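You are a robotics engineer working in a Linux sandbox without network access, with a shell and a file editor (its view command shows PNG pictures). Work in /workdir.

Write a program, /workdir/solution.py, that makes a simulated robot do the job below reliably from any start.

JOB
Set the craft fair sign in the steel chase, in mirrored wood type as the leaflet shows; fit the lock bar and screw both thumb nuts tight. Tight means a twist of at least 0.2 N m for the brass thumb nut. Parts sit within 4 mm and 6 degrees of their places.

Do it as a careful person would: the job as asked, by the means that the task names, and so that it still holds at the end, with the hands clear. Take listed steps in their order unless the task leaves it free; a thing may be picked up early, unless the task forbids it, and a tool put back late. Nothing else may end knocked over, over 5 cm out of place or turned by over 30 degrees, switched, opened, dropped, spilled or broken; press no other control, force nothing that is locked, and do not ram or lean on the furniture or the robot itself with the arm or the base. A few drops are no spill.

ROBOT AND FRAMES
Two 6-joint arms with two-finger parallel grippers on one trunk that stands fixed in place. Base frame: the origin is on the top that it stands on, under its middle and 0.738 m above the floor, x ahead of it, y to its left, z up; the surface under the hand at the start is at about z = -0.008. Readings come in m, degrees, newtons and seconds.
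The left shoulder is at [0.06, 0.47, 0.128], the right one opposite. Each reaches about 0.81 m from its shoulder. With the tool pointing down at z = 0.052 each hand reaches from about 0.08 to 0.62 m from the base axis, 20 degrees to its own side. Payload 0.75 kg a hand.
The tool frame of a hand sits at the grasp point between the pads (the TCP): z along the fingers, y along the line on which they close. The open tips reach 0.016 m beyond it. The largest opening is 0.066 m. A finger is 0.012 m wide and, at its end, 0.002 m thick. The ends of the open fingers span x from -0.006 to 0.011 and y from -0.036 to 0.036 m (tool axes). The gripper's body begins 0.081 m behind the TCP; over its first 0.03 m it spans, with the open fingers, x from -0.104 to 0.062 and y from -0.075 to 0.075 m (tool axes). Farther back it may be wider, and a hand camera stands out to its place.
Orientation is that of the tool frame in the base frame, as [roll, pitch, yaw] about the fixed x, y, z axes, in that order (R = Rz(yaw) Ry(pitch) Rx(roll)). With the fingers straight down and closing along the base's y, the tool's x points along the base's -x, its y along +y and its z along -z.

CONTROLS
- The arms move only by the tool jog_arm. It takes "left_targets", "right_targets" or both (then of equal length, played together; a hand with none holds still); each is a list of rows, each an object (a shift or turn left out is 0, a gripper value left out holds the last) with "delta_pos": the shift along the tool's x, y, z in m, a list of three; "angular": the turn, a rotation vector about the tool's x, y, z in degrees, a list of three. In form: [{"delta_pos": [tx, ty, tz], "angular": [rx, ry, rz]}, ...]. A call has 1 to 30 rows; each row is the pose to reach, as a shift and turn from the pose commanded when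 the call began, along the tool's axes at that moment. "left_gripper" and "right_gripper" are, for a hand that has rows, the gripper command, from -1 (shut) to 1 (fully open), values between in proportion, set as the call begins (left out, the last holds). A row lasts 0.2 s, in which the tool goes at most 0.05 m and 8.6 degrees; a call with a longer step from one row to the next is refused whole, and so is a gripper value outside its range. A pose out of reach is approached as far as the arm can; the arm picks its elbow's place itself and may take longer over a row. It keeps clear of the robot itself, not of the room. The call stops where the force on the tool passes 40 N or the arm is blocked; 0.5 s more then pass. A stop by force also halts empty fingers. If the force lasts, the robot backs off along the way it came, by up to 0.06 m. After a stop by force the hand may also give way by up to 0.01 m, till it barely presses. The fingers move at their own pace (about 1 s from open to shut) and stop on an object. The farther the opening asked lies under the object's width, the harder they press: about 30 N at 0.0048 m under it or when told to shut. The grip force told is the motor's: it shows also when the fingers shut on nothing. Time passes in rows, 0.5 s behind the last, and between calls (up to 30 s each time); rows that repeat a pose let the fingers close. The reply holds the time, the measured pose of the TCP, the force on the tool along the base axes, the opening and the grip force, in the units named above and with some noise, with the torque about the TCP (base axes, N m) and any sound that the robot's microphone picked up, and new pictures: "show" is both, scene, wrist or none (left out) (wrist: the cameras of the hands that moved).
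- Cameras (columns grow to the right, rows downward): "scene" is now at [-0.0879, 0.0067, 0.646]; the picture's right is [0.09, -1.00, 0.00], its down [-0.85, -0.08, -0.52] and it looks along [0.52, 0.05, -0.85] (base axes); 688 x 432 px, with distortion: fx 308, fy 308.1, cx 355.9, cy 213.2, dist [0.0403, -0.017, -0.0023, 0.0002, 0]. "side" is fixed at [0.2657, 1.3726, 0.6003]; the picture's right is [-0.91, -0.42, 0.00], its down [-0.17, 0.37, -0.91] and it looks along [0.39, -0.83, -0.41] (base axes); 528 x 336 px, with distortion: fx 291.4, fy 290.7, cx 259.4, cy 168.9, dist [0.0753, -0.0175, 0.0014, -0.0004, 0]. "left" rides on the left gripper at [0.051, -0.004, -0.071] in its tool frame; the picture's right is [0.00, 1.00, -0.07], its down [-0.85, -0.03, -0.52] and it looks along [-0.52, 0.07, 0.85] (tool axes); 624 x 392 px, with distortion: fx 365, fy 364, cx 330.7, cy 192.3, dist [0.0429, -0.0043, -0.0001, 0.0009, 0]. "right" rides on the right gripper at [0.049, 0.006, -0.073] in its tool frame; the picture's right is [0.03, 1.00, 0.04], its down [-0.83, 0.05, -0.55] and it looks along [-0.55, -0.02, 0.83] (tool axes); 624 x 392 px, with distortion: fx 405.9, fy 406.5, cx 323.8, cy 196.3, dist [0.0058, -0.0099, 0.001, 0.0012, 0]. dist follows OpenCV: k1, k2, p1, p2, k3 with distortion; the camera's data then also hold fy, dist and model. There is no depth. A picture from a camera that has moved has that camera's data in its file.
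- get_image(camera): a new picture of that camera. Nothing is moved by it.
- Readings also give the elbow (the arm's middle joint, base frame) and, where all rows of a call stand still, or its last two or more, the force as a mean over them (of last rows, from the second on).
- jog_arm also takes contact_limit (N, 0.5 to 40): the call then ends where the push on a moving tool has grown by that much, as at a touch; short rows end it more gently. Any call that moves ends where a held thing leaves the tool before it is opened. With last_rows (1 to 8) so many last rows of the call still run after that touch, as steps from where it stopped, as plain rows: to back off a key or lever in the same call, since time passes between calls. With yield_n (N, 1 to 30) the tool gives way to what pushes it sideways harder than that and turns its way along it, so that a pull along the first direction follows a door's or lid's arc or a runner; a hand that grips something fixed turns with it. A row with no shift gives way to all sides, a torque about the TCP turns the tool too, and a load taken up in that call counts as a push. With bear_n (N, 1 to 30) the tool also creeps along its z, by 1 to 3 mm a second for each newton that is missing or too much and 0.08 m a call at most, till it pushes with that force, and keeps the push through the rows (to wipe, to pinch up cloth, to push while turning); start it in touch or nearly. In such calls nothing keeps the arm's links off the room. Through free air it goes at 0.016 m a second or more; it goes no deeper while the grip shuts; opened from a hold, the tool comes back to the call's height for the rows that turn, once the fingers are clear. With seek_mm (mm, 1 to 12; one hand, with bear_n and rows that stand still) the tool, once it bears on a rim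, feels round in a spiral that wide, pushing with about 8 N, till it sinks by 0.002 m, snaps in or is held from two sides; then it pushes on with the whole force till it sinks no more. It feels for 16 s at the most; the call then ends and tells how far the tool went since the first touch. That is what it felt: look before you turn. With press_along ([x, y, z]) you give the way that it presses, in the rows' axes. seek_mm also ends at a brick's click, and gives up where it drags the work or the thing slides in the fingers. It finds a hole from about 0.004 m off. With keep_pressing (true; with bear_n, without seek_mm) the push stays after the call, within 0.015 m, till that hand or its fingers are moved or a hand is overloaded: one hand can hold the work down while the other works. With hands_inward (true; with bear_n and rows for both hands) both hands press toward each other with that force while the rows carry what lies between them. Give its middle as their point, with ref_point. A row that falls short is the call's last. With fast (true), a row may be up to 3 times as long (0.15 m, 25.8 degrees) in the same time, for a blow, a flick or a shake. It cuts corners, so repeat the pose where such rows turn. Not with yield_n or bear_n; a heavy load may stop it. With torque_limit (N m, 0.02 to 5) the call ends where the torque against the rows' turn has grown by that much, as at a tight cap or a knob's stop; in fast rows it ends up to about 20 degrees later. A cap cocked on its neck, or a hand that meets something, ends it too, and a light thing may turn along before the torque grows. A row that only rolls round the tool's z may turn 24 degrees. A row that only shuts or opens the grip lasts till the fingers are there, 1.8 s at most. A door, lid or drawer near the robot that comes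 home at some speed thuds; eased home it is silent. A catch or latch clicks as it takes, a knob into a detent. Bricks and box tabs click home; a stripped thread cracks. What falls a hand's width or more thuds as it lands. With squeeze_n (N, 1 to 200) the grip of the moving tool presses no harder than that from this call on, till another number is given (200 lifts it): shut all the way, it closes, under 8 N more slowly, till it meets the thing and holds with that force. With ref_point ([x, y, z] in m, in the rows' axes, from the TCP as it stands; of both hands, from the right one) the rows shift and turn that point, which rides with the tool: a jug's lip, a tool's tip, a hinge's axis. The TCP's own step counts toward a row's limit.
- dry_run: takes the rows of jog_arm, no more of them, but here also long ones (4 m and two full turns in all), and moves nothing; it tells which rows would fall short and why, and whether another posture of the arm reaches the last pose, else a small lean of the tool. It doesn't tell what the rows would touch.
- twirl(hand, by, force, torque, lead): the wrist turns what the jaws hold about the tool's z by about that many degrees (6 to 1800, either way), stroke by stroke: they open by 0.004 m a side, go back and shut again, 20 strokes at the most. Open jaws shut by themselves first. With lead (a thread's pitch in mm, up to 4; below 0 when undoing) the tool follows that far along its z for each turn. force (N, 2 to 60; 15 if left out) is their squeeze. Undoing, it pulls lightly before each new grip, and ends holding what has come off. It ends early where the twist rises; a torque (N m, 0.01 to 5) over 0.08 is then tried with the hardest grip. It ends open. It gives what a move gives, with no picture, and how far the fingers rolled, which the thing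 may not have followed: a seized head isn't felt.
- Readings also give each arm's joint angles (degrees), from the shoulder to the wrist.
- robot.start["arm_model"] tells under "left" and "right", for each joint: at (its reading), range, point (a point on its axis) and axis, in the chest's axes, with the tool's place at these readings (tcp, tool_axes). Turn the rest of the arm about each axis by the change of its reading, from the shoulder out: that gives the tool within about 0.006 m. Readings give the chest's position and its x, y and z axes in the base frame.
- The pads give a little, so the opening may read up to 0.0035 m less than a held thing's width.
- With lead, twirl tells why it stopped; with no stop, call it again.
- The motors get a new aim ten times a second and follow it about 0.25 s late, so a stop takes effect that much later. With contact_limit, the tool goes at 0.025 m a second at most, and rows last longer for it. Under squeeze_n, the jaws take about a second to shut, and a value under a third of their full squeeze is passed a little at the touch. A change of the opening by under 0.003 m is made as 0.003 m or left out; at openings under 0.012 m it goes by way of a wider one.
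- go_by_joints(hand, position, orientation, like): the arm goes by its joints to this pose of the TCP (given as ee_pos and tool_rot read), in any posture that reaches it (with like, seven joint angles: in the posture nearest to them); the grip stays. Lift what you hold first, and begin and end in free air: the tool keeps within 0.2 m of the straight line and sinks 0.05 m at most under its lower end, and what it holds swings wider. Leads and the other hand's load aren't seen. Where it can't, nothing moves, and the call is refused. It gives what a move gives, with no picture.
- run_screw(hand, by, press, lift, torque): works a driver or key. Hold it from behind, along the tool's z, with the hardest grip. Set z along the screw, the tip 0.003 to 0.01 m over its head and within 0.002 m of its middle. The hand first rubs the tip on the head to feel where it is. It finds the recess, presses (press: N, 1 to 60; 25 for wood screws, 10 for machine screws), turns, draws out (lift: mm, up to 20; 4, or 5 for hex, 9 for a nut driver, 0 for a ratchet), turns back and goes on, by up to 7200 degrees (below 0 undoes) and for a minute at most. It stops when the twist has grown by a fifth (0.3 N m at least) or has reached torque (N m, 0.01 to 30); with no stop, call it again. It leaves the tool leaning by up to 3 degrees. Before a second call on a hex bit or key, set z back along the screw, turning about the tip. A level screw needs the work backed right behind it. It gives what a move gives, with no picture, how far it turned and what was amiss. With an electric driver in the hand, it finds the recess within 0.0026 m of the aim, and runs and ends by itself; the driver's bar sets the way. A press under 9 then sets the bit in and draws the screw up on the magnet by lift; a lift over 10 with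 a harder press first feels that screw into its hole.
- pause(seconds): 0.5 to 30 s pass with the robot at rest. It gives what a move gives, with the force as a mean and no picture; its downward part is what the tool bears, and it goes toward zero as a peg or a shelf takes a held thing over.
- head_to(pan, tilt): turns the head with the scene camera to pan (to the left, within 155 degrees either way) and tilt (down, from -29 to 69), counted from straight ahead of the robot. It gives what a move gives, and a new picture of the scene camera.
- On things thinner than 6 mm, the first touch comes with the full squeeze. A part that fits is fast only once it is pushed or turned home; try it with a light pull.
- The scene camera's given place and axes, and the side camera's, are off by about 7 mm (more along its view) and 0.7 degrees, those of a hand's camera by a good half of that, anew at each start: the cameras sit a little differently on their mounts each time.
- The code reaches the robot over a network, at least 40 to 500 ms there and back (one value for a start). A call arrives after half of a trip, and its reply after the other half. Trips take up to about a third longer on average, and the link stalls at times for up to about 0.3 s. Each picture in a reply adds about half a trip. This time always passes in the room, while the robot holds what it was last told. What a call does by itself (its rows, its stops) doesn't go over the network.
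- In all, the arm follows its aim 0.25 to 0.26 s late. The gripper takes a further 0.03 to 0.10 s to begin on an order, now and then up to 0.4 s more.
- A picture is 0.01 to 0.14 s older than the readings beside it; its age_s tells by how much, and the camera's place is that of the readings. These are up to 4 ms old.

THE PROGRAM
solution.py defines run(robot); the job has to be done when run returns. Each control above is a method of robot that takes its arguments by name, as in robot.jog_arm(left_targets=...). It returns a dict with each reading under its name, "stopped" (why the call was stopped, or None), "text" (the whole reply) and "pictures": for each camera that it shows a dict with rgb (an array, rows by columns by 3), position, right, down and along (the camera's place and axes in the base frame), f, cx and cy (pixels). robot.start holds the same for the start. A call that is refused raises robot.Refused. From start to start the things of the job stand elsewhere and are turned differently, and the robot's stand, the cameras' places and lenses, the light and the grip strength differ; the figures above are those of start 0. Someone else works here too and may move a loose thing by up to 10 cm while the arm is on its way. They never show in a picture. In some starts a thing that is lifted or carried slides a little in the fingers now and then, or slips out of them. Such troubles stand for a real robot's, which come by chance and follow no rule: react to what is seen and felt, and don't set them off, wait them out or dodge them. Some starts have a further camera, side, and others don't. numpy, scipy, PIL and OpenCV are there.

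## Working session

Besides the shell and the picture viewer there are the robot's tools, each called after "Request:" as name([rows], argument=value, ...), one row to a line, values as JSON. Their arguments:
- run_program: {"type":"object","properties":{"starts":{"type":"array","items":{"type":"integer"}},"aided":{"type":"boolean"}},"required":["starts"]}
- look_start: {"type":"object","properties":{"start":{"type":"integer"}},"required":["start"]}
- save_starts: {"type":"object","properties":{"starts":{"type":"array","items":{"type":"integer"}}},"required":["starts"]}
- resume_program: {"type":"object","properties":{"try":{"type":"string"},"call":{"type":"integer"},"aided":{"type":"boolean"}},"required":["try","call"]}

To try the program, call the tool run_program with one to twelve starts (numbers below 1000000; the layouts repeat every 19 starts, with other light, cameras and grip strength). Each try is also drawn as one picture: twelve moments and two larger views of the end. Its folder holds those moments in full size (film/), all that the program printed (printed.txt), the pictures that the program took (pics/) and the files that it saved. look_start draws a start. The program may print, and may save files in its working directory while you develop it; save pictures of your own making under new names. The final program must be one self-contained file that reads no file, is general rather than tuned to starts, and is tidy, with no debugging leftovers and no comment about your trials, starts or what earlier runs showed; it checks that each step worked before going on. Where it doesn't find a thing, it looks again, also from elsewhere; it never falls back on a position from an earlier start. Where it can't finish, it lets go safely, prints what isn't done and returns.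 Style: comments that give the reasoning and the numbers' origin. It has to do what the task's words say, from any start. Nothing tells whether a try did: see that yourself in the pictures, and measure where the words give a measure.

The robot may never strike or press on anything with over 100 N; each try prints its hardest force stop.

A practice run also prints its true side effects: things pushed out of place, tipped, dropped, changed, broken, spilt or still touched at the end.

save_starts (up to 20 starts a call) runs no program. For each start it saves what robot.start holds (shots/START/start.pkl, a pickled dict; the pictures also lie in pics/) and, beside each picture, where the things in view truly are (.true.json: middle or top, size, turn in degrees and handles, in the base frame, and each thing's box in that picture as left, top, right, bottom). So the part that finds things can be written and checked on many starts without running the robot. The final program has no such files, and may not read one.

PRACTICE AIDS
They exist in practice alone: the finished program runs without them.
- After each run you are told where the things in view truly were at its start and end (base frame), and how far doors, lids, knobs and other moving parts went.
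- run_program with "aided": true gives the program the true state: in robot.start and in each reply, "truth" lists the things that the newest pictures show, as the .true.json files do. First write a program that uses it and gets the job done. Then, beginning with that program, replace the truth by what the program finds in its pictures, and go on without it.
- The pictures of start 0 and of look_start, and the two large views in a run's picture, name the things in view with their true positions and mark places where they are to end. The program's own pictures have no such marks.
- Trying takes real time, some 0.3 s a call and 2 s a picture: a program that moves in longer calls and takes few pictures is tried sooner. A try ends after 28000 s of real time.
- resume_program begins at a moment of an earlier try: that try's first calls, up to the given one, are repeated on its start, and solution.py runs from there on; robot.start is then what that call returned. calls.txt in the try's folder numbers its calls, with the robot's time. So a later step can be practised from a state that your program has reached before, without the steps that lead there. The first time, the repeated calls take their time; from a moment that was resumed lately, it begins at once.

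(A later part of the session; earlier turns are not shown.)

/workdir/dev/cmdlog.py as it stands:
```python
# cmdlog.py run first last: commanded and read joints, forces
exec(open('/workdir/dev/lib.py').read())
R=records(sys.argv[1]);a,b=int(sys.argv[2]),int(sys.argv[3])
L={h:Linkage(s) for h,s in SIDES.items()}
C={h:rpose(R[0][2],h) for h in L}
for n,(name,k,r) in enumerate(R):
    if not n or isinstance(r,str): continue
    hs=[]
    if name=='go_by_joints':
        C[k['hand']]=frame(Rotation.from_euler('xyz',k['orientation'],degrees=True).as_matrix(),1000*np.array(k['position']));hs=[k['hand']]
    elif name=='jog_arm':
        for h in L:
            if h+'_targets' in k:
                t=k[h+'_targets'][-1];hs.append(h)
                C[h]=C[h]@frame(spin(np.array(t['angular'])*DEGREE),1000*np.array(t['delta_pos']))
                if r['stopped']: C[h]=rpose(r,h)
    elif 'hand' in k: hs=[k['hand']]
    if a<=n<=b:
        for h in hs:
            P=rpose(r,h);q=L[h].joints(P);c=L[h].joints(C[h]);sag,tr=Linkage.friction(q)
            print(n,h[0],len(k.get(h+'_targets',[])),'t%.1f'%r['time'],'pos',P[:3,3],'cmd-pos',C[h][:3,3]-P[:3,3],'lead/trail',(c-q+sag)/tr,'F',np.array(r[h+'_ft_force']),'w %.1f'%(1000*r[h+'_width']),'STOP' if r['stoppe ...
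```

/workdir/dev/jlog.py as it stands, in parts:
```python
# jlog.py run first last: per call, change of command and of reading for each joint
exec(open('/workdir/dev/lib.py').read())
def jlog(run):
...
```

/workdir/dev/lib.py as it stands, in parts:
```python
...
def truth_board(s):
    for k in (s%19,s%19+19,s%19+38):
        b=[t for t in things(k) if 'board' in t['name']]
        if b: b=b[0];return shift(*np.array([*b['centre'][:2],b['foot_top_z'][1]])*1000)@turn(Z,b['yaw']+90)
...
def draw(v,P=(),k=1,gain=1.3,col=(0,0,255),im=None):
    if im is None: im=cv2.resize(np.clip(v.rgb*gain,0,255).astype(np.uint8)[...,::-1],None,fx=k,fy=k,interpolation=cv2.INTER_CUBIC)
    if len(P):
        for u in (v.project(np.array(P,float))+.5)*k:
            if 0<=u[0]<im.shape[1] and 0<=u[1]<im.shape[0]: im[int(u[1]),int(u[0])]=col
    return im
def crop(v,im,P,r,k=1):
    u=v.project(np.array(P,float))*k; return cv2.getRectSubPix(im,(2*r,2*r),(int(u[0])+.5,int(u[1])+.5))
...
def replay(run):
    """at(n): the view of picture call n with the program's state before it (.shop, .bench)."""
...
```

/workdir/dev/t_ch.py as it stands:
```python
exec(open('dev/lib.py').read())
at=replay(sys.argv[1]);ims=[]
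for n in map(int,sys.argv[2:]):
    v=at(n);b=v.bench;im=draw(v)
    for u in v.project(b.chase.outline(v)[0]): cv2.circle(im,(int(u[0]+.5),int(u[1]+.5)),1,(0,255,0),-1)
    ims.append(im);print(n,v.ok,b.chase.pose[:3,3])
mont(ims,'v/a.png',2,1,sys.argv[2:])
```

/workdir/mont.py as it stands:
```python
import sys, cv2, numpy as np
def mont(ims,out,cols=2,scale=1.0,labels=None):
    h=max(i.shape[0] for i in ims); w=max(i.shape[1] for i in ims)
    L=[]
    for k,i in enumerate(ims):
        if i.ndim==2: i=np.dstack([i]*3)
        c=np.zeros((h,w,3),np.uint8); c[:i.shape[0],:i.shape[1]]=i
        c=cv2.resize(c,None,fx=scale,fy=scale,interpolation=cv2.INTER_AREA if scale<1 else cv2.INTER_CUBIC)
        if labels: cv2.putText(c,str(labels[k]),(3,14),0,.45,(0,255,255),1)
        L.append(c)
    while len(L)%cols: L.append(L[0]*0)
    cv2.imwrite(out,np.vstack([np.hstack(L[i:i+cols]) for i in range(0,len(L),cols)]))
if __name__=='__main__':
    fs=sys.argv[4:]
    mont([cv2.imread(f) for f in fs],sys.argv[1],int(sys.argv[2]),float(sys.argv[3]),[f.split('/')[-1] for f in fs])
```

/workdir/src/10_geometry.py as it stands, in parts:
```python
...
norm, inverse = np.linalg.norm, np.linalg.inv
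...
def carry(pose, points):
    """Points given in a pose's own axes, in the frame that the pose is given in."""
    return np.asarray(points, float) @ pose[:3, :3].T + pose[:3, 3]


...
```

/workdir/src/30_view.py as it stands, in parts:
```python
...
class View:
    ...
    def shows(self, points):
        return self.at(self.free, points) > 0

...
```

Request:
run_program(starts=[4,5,2,6], aided=true)

```text
start 4: the program ran to its end; ended at 1160 s after 477 calls; force stops 1, the hardest at 53 N; side effects: none; picture: runs/021_start4/film.png
truly, at the start (base frame, m): steel type chase middle [0.317, 0.069, 0.018], turned -91.0 degrees; letter r block middle [0.304, 0.354, 0.014], turned -48.0 degrees; letter i block middle [0.23, 0.475, 0.014], turned -144.0 degrees; letter a block middle [0.302, -0.167, 0.014], turned -71.0 degrees; letter f block middle [0.397, 0.376, 0.014], turned -174.0 degrees; flower block middle [0.399, -0.156, 0.014], turned -19.0 degrees; letter t block middle [0.236, 0.283, 0.014], turned -80.0 degrees; letter f block middle [0.28, -0.258, 0.014], turned 0.0 degrees; letter a block middle [0.297, 0.47, 0.014], turned -75.0 degrees; letter r block middle [0.377, -0.255, 0.014], turned 78.0 degrees; letter c block middle [0.325, -0.322, 0.014], turned 92.0 degrees; lock bar middle [0.218, -0.019, 0.008], turned -91.0 degrees; brass thumb nut middle [0.501, 0.189, 0.01], turned 70.0 degrees; brass thumb nut middle [0.46, 0.021, 0.01], turned 100.0 degrees; blue work board middle [0.361, 0.068, -0.003], turned -91.0 degrees; typesetting leaflet middle [0.66, 0.023, 0.123], turned -92.0 degrees
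truly, at the end (base frame, m): steel type chase middle [0.281, 0.104, 0.018], turned -82.0 degrees; letter r block middle [0.27, 0.214, 0.023], turned -82.0 degrees; letter i block middle [0.273, 0.194, 0.023], turned -82.0 degrees; letter a block middle [0.293, 0.05, 0.023], turned -82.0 degrees; letter f block middle [0.279, 0.149, 0.023], turned -82.0 degrees; flower block middle [0.283, 0.123, 0.023], turned -82.0 degrees; letter t block middle [0.287, 0.096, 0.023], turned -82.0 degrees; letter f block middle [0.29, 0.075, 0.023], turned -82.0 degrees; letter a block middle [0.276, 0.173, 0.023], turned -82.0 degrees; letter r block middle [0.297, 0.023, 0.023], turned -82.0 degrees; letter c block middle [0.301, -0.003, 0.023], turned -82.0 degrees; lock bar middle [0.257, 0.101, 0.018], turned -82.0 degrees; brass thumb nut middle [0.234, 0.263, 0.038], turned 88.0 degrees; brass thumb nut middle [0.46, 0.021, 0.01], turned 100.0 degrees; purple t-shirt middle [0.324, -0.495, 0.023], its own corners (two of the hem, then the upper outer ends) [[0.237, -0.502, -0.008], [0.311, -0.49, -0.008], [0.369, -0.595, -0.008], [0.266, -0.419, -0.008]], the middle of its top edge [0.411, -0.523, -0.008], 21% lying open; yellow round brick middle [0.274, 0.423, -0.186], turned 89.0 degrees
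Not done: the chase was not found. 0 of 10 blocks are not set, the lock bar is not on, and 2 of 2 thumb nuts are not tight.

start 5: the program ran to its end; ended at 2008 s after 766 calls; force stops 0; side effects: none; picture: runs/021_start5/film.png
truly, at the start (base frame, m): steel type chase middle [0.323, 0.083, 0.027], turned 86.0 degrees; letter r block middle [0.397, -0.177, 0.022], turned 127.0 degrees; letter i block middle [0.317, 0.313, 0.022], turned -90.0 degrees; letter a block middle [0.236, -0.125, 0.022], turned -151.0 degrees; letter f block middle [0.39, 0.424, 0.022], turned -37.0 degrees; flower block middle [0.213, -0.238, 0.022], turned 177.0 degrees; letter t block middle [0.26, 0.478, 0.022], turned 13.0 degrees; letter f block middle [0.319, -0.325, 0.022], turned -58.0 degrees; letter a block middle [0.395, -0.282, 0.022], turned 8.0 degrees; letter r block middle [0.359, 0.499, 0.022], turned -109.0 degrees; letter c block middle [0.199, 0.306, 0.01], turned -150.0 degrees; lock bar middle [0.246, 0.106, 0.017], turned 88.0 degrees; brass thumb nut middle [0.433, -0.08, 0.019], turned 168.0 degrees; brass thumb nut middle [0.453, 0.129, 0.019], turned -14.0 degrees; purple t-shirt middle [0.324, -0.474, 0.031], its own corners (two of the hem, then the upper outer ends) [[0.236, -0.479, 0.0], [0.311, -0.469, 0.0], [0.366, -0.575, 0.0], [0.268, -0.397, 0.0]], the middle of its top edge [0.41, -0.504, 0.0], 21% lying open
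truly, at the end (base frame, m): steel type chase middle [0.324, 0.083, 0.027], turned 86.0 degrees; letter r block middle [0.312, -0.031, 0.032], turned 86.0 degrees; letter i block middle [0.314, -0.01, 0.032], turned -94.0 degrees; letter a block middle [0.315, 0.011, 0.032], turned 86.0 degrees; letter f block middle [0.322, 0.115, 0.032], turned 86.0 degrees; flower block middle [0.319, 0.064, 0.032], turned -94.0 degrees; letter t block middle [0.32, 0.092, 0.032], turned 86.0 degrees; letter f block middle [0.316, 0.037, 0.032], turned 86.0 degrees; letter a block middle [0.324, 0.141, 0.032], turned 86.0 degrees; letter r block middle [0.326, 0.169, 0.032], turned 86.0 degrees; letter c block middle [0.328, 0.197, 0.032], turned 88.0 degrees; lock bar middle [0.349, 0.08, 0.026], turned 86.0 degrees; brass thumb nut middle [0.337, -0.089, 0.04], turned 53.0 degrees; brass thumb nut middle [0.361, 0.251, 0.042], turned 67.0 degrees; purple t-shirt middle [0.324, -0.474, 0.031], its own corners (two of the hem, then the upper outer ends) [[0.236, -0.479, 0.0], [0.311, -0.469, 0.0], [0.366, -0.575, 0.0], [0.268, -0.397, 0.0]], the middle of its top edge [0.41, -0.504, 0.0], 21% lying open; blue work board middle [0.381, 0.1, 0.005], turned -93.0 degrees
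Not done: no hand can take the thumb nut where it lies. 0 of 10 blocks are not set, the lock bar is on, and 1 of 2 thumb nuts are not tight.

start 2: the program ran to its end; ended at 1217 s after 513 calls; force stops 0; side effects: none; picture: runs/021_start2/film.png
truly, at the start (base frame, m): steel type chase middle [0.316, 0.048, 0.027], turned -86.0 degrees; letter r block middle [0.223, 0.291, 0.022], turned -33.0 degrees; letter i block middle [0.175, 0.337, 0.017], turned -91.0 degrees; letter a block middle [0.276, -0.209, 0.022], turned -179.0 degrees; letter f block middle [0.275, 0.284, 0.022], turned 58.0 degrees; flower block middle [0.303, -0.314, 0.022], turned 146.0 degrees; letter t block middle [0.354, 0.435, 0.022], turned 56.0 degrees; letter f block middle [0.41, -0.268, 0.022], turned -6.0 degrees; letter a block middle [0.392, -0.207, 0.022], turned 164.0 degrees; letter r block middle [0.166, -0.031, 0.01], turned 174.0 degrees; letter c block middle [0.275, 0.408, 0.022], turned -108.0 degrees; lock bar middle [0.22, 0.055, 0.017], turned -91.0 degrees; brass thumb nut middle [0.43, -0.002, 0.019], turned 78.0 degrees; brass thumb nut middle [0.443, 0.034, 0.019], turned -40.0 degrees; blue work board middle [0.355, 0.062, 0.005], turned -90.0 degrees; typesetting leaflet middle [0.667, 0.029, 0.132], turned -90.0 degrees
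truly, at the end (base frame, m): steel type chase middle [0.316, 0.049, 0.027], turned -86.0 degrees; letter r block middle [0.313, 0.159, 0.032], turned -86.0 degrees; letter i block middle [0.314, 0.139, 0.032], turned 94.0 degrees; letter a block middle [0.316, 0.118, 0.032], turned -86.0 degrees; letter f block middle [0.317, 0.093, 0.032], turned -86.0 degrees; flower block middle [0.319, 0.067, 0.032], turned -86.0 degrees; letter t block middle [0.321, 0.04, 0.032], turned -86.0 degrees; letter f block middle [0.323, 0.018, 0.032], turned -86.0 degrees; letter a block middle [0.324, -0.007, 0.032], turned -86.0 degrees; letter r block middle [0.326, -0.034, 0.032], turned -86.0 degrees; letter c block middle [0.328, -0.061, 0.032], turned -86.0 degrees; lock bar middle [0.291, 0.047, 0.027], turned -86.0 degrees; brass thumb nut middle [0.303, -0.117, 0.04], turned 43.0 degrees; brass thumb nut middle [0.28, 0.21, 0.04], turned 27.0 degrees; purple t-shirt middle [0.343, -0.482, 0.032], its own corners (two of the hem, then the upper outer ends) [[0.256, -0.492, 0.001], [0.33, -0.477, 0.001], [0.392, -0.58, 0.0], [0.283, -0.408, 0.0]], the middle of its top edge [0.431, -0.506, 0.001], 21% lying open; blue work board middle [0.356, 0.062, 0.005], turned -90.0 degrees
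The sign is set, the lock bar is on and both thumb nuts are tight.

start 6: the program ran to its end; ended at 1162 s after 487 calls; force stops 0; side effects: none; picture: runs/021_start6/film.png
truly, at the start (base frame, m): steel type chase middle [0.329, 0.096, 0.027], turned -93.0 degrees; letter r block middle [0.295, -0.231, 0.022], turned 12.0 degrees; letter i block middle [0.197, 0.501, 0.022], turned 80.0 degrees; letter a block middle [0.241, -0.319, 0.022], turned 53.0 degrees; letter f block middle [0.361, 0.499, 0.022], turned -91.0 degrees; flower block middle [0.348, -0.228, 0.022], turned 149.0 degrees; letter t block middle [0.189, 0.306, 0.022], turned -36.0 degrees; letter f block middle [0.314, 0.468, 0.022], turned 82.0 degrees; letter a block middle [0.251, 0.412, 0.022], turned -145.0 degrees; letter r block middle [0.163, -0.202, 0.012], turned -126.0 degrees; letter c block middle [0.378, -0.295, 0.022], turned 44.0 degrees; lock bar middle [0.226, 0.097, 0.017], turned 93.0 degrees; brass thumb nut middle [0.436, -0.073, 0.019], turned -91.0 degrees; brass thumb nut middle [0.463, 0.095, 0.019], turned 165.0 degrees; blue work board middle [0.361, 0.101, 0.005], turned -88.0 degrees; typesetting leaflet middle [0.654, 0.087, 0.132], turned -91.0 degrees
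truly, at the end (base frame, m): steel type chase middle [0.329, 0.097, 0.027], turned -93.0 degrees; letter r block middle [0.339, 0.206, 0.032], turned -93.0 degrees; letter i block middle [0.338, 0.186, 0.032], turned -93.0 degrees; letter a block middle [0.33, 0.041, 0.032], turned -93.0 degrees; letter f block middle [0.332, 0.066, 0.032], turned -93.0 degrees; flower block middle [0.334, 0.115, 0.032], turned 87.0 degrees; letter t block middle [0.333, 0.088, 0.032], turned -93.0 degrees; letter f block middle [0.336, 0.141, 0.032], turned -93.0 degrees; letter a block middle [0.337, 0.165, 0.032], turned -93.0 degrees; letter r block middle [0.329, 0.014, 0.032], turned -93.0 degrees; letter c block middle [0.327, -0.012, 0.032], turned -93.0 degrees; lock bar middle [0.305, 0.097, 0.026], turned 87.0 degrees; brass thumb nut middle [0.296, -0.065, 0.039], turned 35.0 degrees; brass thumb nut middle [0.314, 0.261, 0.039], turned 89.0 degrees; purple t-shirt middle [0.352, -0.464, 0.031], its own corners (two of the hem, then the upper outer ends) [[0.265, -0.475, 0.0], [0.339, -0.459, 0.0], [0.402, -0.561, 0.0], [0.291, -0.39, 0.0]], the middle of its top edge [0.441, -0.487, 0.001], 21% lying open; blue work board middle [0.362, 0.101, 0.005], turned -88.0 degrees
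The sign is set, the lock bar is on and both thumb nuts are tight.
```

```bash
cd /workdir && awk '/thumb nut/{p=1} p' runs/021_start4/notes.txt | grep -av "unread\|search" | head -40 | cut -c1-150; echo; awk '/thumb nut/{p++} p>1' runs/021_start5/notes.txt | grep -av "unread\|search\|held" | head -90 | cut -c1-100 | paste - -
```

```text
246 move thumb nut [138. 123.   8.] 0 left True [-68. 163.  27.] tilt 0 0
252   down [-0.79  1.13 -1.41]
254   shut -0.7 [ 0.33  0.04 -2.25] 33.5
257   held [ 0.    0.07 -1.77 -0.54  0.32 -0.  ] 0.92
257   chase [0.21 0.03 0.03] 0.90 60
259   held [ 0.42  0.09 -0.45 -0.33  0.64 -0.  ] 0.95
259   chase [0.07 0.14 0.01] 0.80 41
264   over stud [1.24 1.27 2.25]
265   on stud [1.68 0.78 0.01]
267   held [ 0.02 -0.   -0.39 -0.1   0.04  0.  ] 0.94
267   chase [ 0.04 -0.    0.01] 0.90 45
272   over stud [0.36 0.81 2.35]
273   on stud [ 0.7  -0.02 -0.19]
275   held [-0.28 -0.05 -1.16  0.31 -0.18 -0.  ] 0.93
275   chase [ 0.02 -0.04 -0.  ] 0.79 42
277   over stud [ 0.25 -0.1   2.39]
278   on stud [-0.3  -1.11 -2.74]
279   held [-0.02 -0.03  0.38 -0.17  0.67 -0.01] 0.91
279   chase [-0.2  -0.    0.03] 0.87 27
282   chase [ 0.07 -0.13  0.03] 0.84 48
282   placed True [-0.29 -2.51  4.84 -1.49  0.39  0.  ]
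282 move thumb nut [-69. 161.  39.] 2 left True [-69. 163.  27.] tilt 0 2
284   chase [-0.15  0.   -0.02] 0.86 48
286   down [ 0.7   1.23 -0.35]
288   shut -1.2 [ 0.61 -0.3  -0.47] 32.7
291   held [-1.03  0.17  2.69  0.92 -0.24 -0.06] 0.91
291   chase [-1.49 -0.07  0.13] 0.85 45
293   held [-0.2   0.01  0.13  0.04 -0.49 -0.  ] 0.93
293   chase [0.14 0.11 0.06] 0.79 49
296   over stud [ 0.16 -0.14  2.31]
297   on stud [ 1.1  -1.21  1.11]
299   held [-0.88  0.26 -0.76 -1.44 -1.83  0.04] 0.93
299   chase [0.16 0.01 0.07] 0.81 41
303   over stud [0.25 0.02 2.02]
304   on stud [ 0.75 -0.91  1.53]
306   held [-0.38  0.11 -0.28 -0.32 -1.35  0.03] 0.92
306   chase [0.14 0.   0.03] 0.82 44
307   over stud [0.2  0.02 2.89]
308   on stud [ 0.36 -0.78  1.02]
310   held [-0.37 -0.01 -0.77  0.16 -1.46  0.04] 0.81

395 move thumb nut [70. 32.  8.] 0 left True [-28. 149.  28.] tilt 0 0	403   down [ 0.27  1.19 -1.01]
405   shut -0.2 [-0.01 -0.32 -1.72] 33.6	408   chase [ 0.4   0.1  -0.02] 0.86 31
410   chase [-0.04  0.   -0.03] 0.74 24	413   over stud [0.39 0.04 1.97]
414   on stud [-0.28  0.98 -4.75]	415   chase [-0.23  0.01  0.  ] 0.86 19
418   chase [0.08 0.01 0.  ] 0.94 21	418   placed True [-0.09  0.08 -0.11 -0.33  0.21 -0.  ]
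422   chase [-0.33  0.21  0.04] 0.80 20	422   nut [0.2  0.18] 6.94 0.41
427   stroke -148.91 0.09 [0.8, -0.6, 7.0] [ 0.55  0.05 -1.13]	429   chase [ 0.09 -0.01  0.02] 0.75 18
429   nut [0.2  0.19] 6.14 0.42	433   stroke -149.57 0.06 [-1.3, -0.3, 8.6] [0.3  0.26 1.01]
435   chase [0.11 0.02 0.02] 0.73 18	435   nut [0.19 0.14] 5.37 0.39
441   stroke -148.85 0.10 [2.8, -1.6, 6.5] [ 0.23  0.37 -1.76]	443   chase [ 0.02 -0.    0.02] 0.85 16
443   nut [0.21 0.18] 4.53 0.36	448   stroke -149.32 0.06 [-1.9, 1.8, 5.2] [ 0.49  0.03 -3.2 ]
450   chase [ 0.08 -0.04  0.  ] 0.86 17	450   nut [0.16 0.18] 3.63 0.32
454   stroke -149.05 0.03 [-1.5, 1.2, 8.1] [0.06 0.36 0.76]	456   chase [0.06 0.05 0.02] 0.89 17
456   nut [0.18 0.15] 2.86 0.38	460   stroke -149.60 -0.01 [-3.6, 1.8, 8.4] [ 0.58  0.17 -3.03]
462   chase [ 0.74  0.02 -0.12] 0.64 41	507 move thumb nut [ -14. -200.    8.] 0 right False [-140. -104.    0.] tilt 0 0
509   chase [0. 0. 0.] 0 8	509   GONE
588 move thumb nut [ -6. 143.   8.] 0 left False [ 37. 148.   0.] tilt 0 0	590   chase [0. 0. 0.] 0 0
590   GONE	688 move thumb nut [ -13. -188.    8.] 0 right False [-140.  -89.    0.] tilt 0 0
690   chase [0. 0. 0.] 0 0	690   GONE
710 move thumb nut [ -16. -193.    8.] 0 right False [-140. -104.    0.] tilt 13 13	712   chase [-0.51 -0.34 -0.02] 0.94 34
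712   GONE	766 end: sim 2008.10 real 1730.22 cpu 148.24
```

```bash
cd /workdir && awk '$1>310' runs/021_start4/notes.txt | grep -av "unread\|search\|held\|over" | head -40 | cut -c1-150 | paste - -; python3 dev/cmdlog.py 021_start5 457 464 | cut -c1-200; python3 dev/t_ch.py 021_start5 456 462 509 590
```

```text
316   on stud [ 0.41 -0.56  1.56]	318   chase [0.05 0.   0.04] 0.78 42
321   on stud [-0.15 -0.84 -2.2 ]	323   chase [-0.02 -0.13  0.04] 0.81 46
328   on stud [-0.08 -0.28 -3.52]	329   chase [-0.24 -0.    0.06] 0.70 34
332   chase [0.22 0.01 0.03] 0.90 54	332   placed True [-0.01 -1.23  3.08 -0.93  0.64  0.  ]
332 move thumb nut [-71. 162.  38.] 1 left True [-71. 163.  27.] tilt 0 1	334   chase [-0.11 -0.05 -0.01] 0.89 50
336   down [-1.67  0.97 -0.81]	338   shut -0.4 [ 0.24  0.8  -0.84] 32.7
341   chase [ 0.27 -0.34 -0.01] 0.03 52	341   CHASE [ 2.33  4.76 -0.74] 0.49
341 LOST	341   PUT AWAY [22.2]
344   > jog_arm stopped in row 13 (left hand): the force on the tool passed its limit at 53 N (the readings are from after the stop); the commanded po	477 end: sim 1160.10 real 1029.70 cpu 90.86
457 l 1 t1043.3 pos [361.2 256.5  51.8] cmd-pos [ 3.29 -3.11  7.12] lead/trail [-0.07  0.02 -0.01  1.2  -1.37  1.58] F [ 1.3 -0.3 -1.2] w 36.8 
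458 l 2 t1044.3 pos [361.5 256.2  51.7] cmd-pos [ 2.37 -1.67  7.33] lead/trail [-0.13 -0.   -0.04  0.2   0.59 -1.43] F [ 1.7 -1.5 -0.9] w 24.2 
459 l 1 t1045.2 pos [361.5 256.3  51.7] cmd-pos [ 0.53 -0.53 -0.54] lead/trail [ 0.23  1.31  1.08 -0.35 -1.63 -0.18] F [ 0.6  0.2 14.4] w 24.2 
460 l 30 t1056.7 pos [361.6 255.9  50.9] cmd-pos [ 0.43 -0.13  0.26] lead/trail [-0.01  1.15  1.03 -0.3  -0.95 -1.09] F [-3.6  1.8  8.4] w 24.2 
461 l 15 t1060.6 pos [330.7 231.5  46. ] cmd-pos [31.33 24.27  5.16] lead/trail [-28.09   1.    -1.33 -12.37  -3.8    9.74] F [-21.1  -5.8   6.5] w 33.1 
462 l 1 t1061.6 pos [329.5 231.9  46.3] cmd-pos [ 3.75 -2.65  6.69] lead/trail [-0.64  0.06 -0.01  0.44 -1.37 -0.95] F [-2.4  1.8 -0.2] w 35.6 
463 l 2 t1062.8 pos [329.2 232.2  46.4] cmd-pos [ 2.84 -2.56  6.87] lead/trail [-0.56  0.01  0.    1.28 -0.51 -0.67] F [-1.2  1.8 -2.7] w 36.0 
464 l 11 t1065.7 pos [330.4 232.4  88.7] cmd-pos [ 2.07 -3.58 12.96] lead/trail [ 1.71 -1.18 -0.46 -1.16  0.3   1.65] F [ 0.7 -1.2 -5.6] w 36.1 
456 True [-57.16 -19.52  -0.  ]
462 True [-57.1  -19.47  -0.  ]
509 True [-56.36 -19.45  -0.  ]
590 True [-56.36 -19.45  -0.  ]
```

View /workdir/v/a.png

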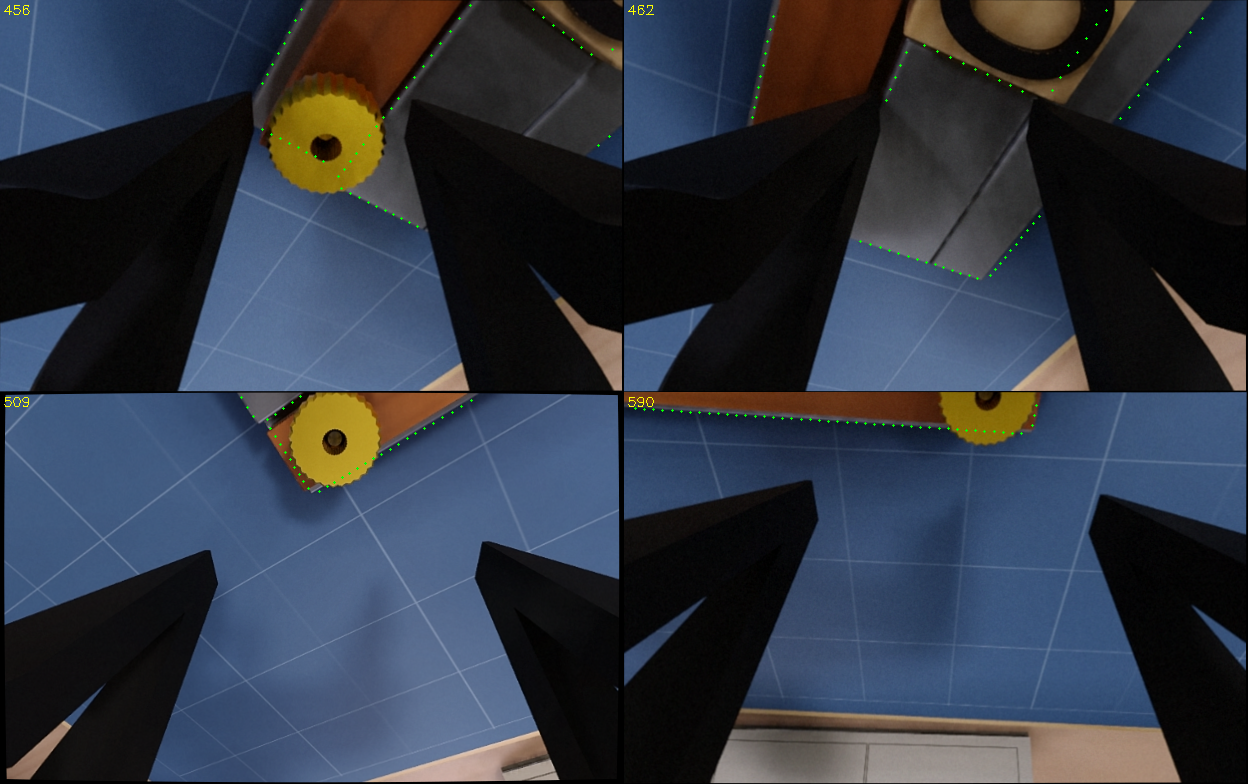

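```bash
cd /workdir && cat > dev/t_nutzoom.py <<'E'
exec(open('/workdir/dev/lib.py').read())
at=replay('020_start4');ims=[]
P=carry(inverse(truth_board(4)),[316,228,34])
for n in [c for c in at.calls if c>573][:14]:
    v=at(n)
    if v.shows(P)[0]: ims.append(crop(v,draw(v,k=5),P,150,5))
print(P)
mont(ims[:8],'v/a.png',4,1)
E
python3 dev/t_nutzoom.py
```

```text
[-47.79 159.19  31.  ]
```

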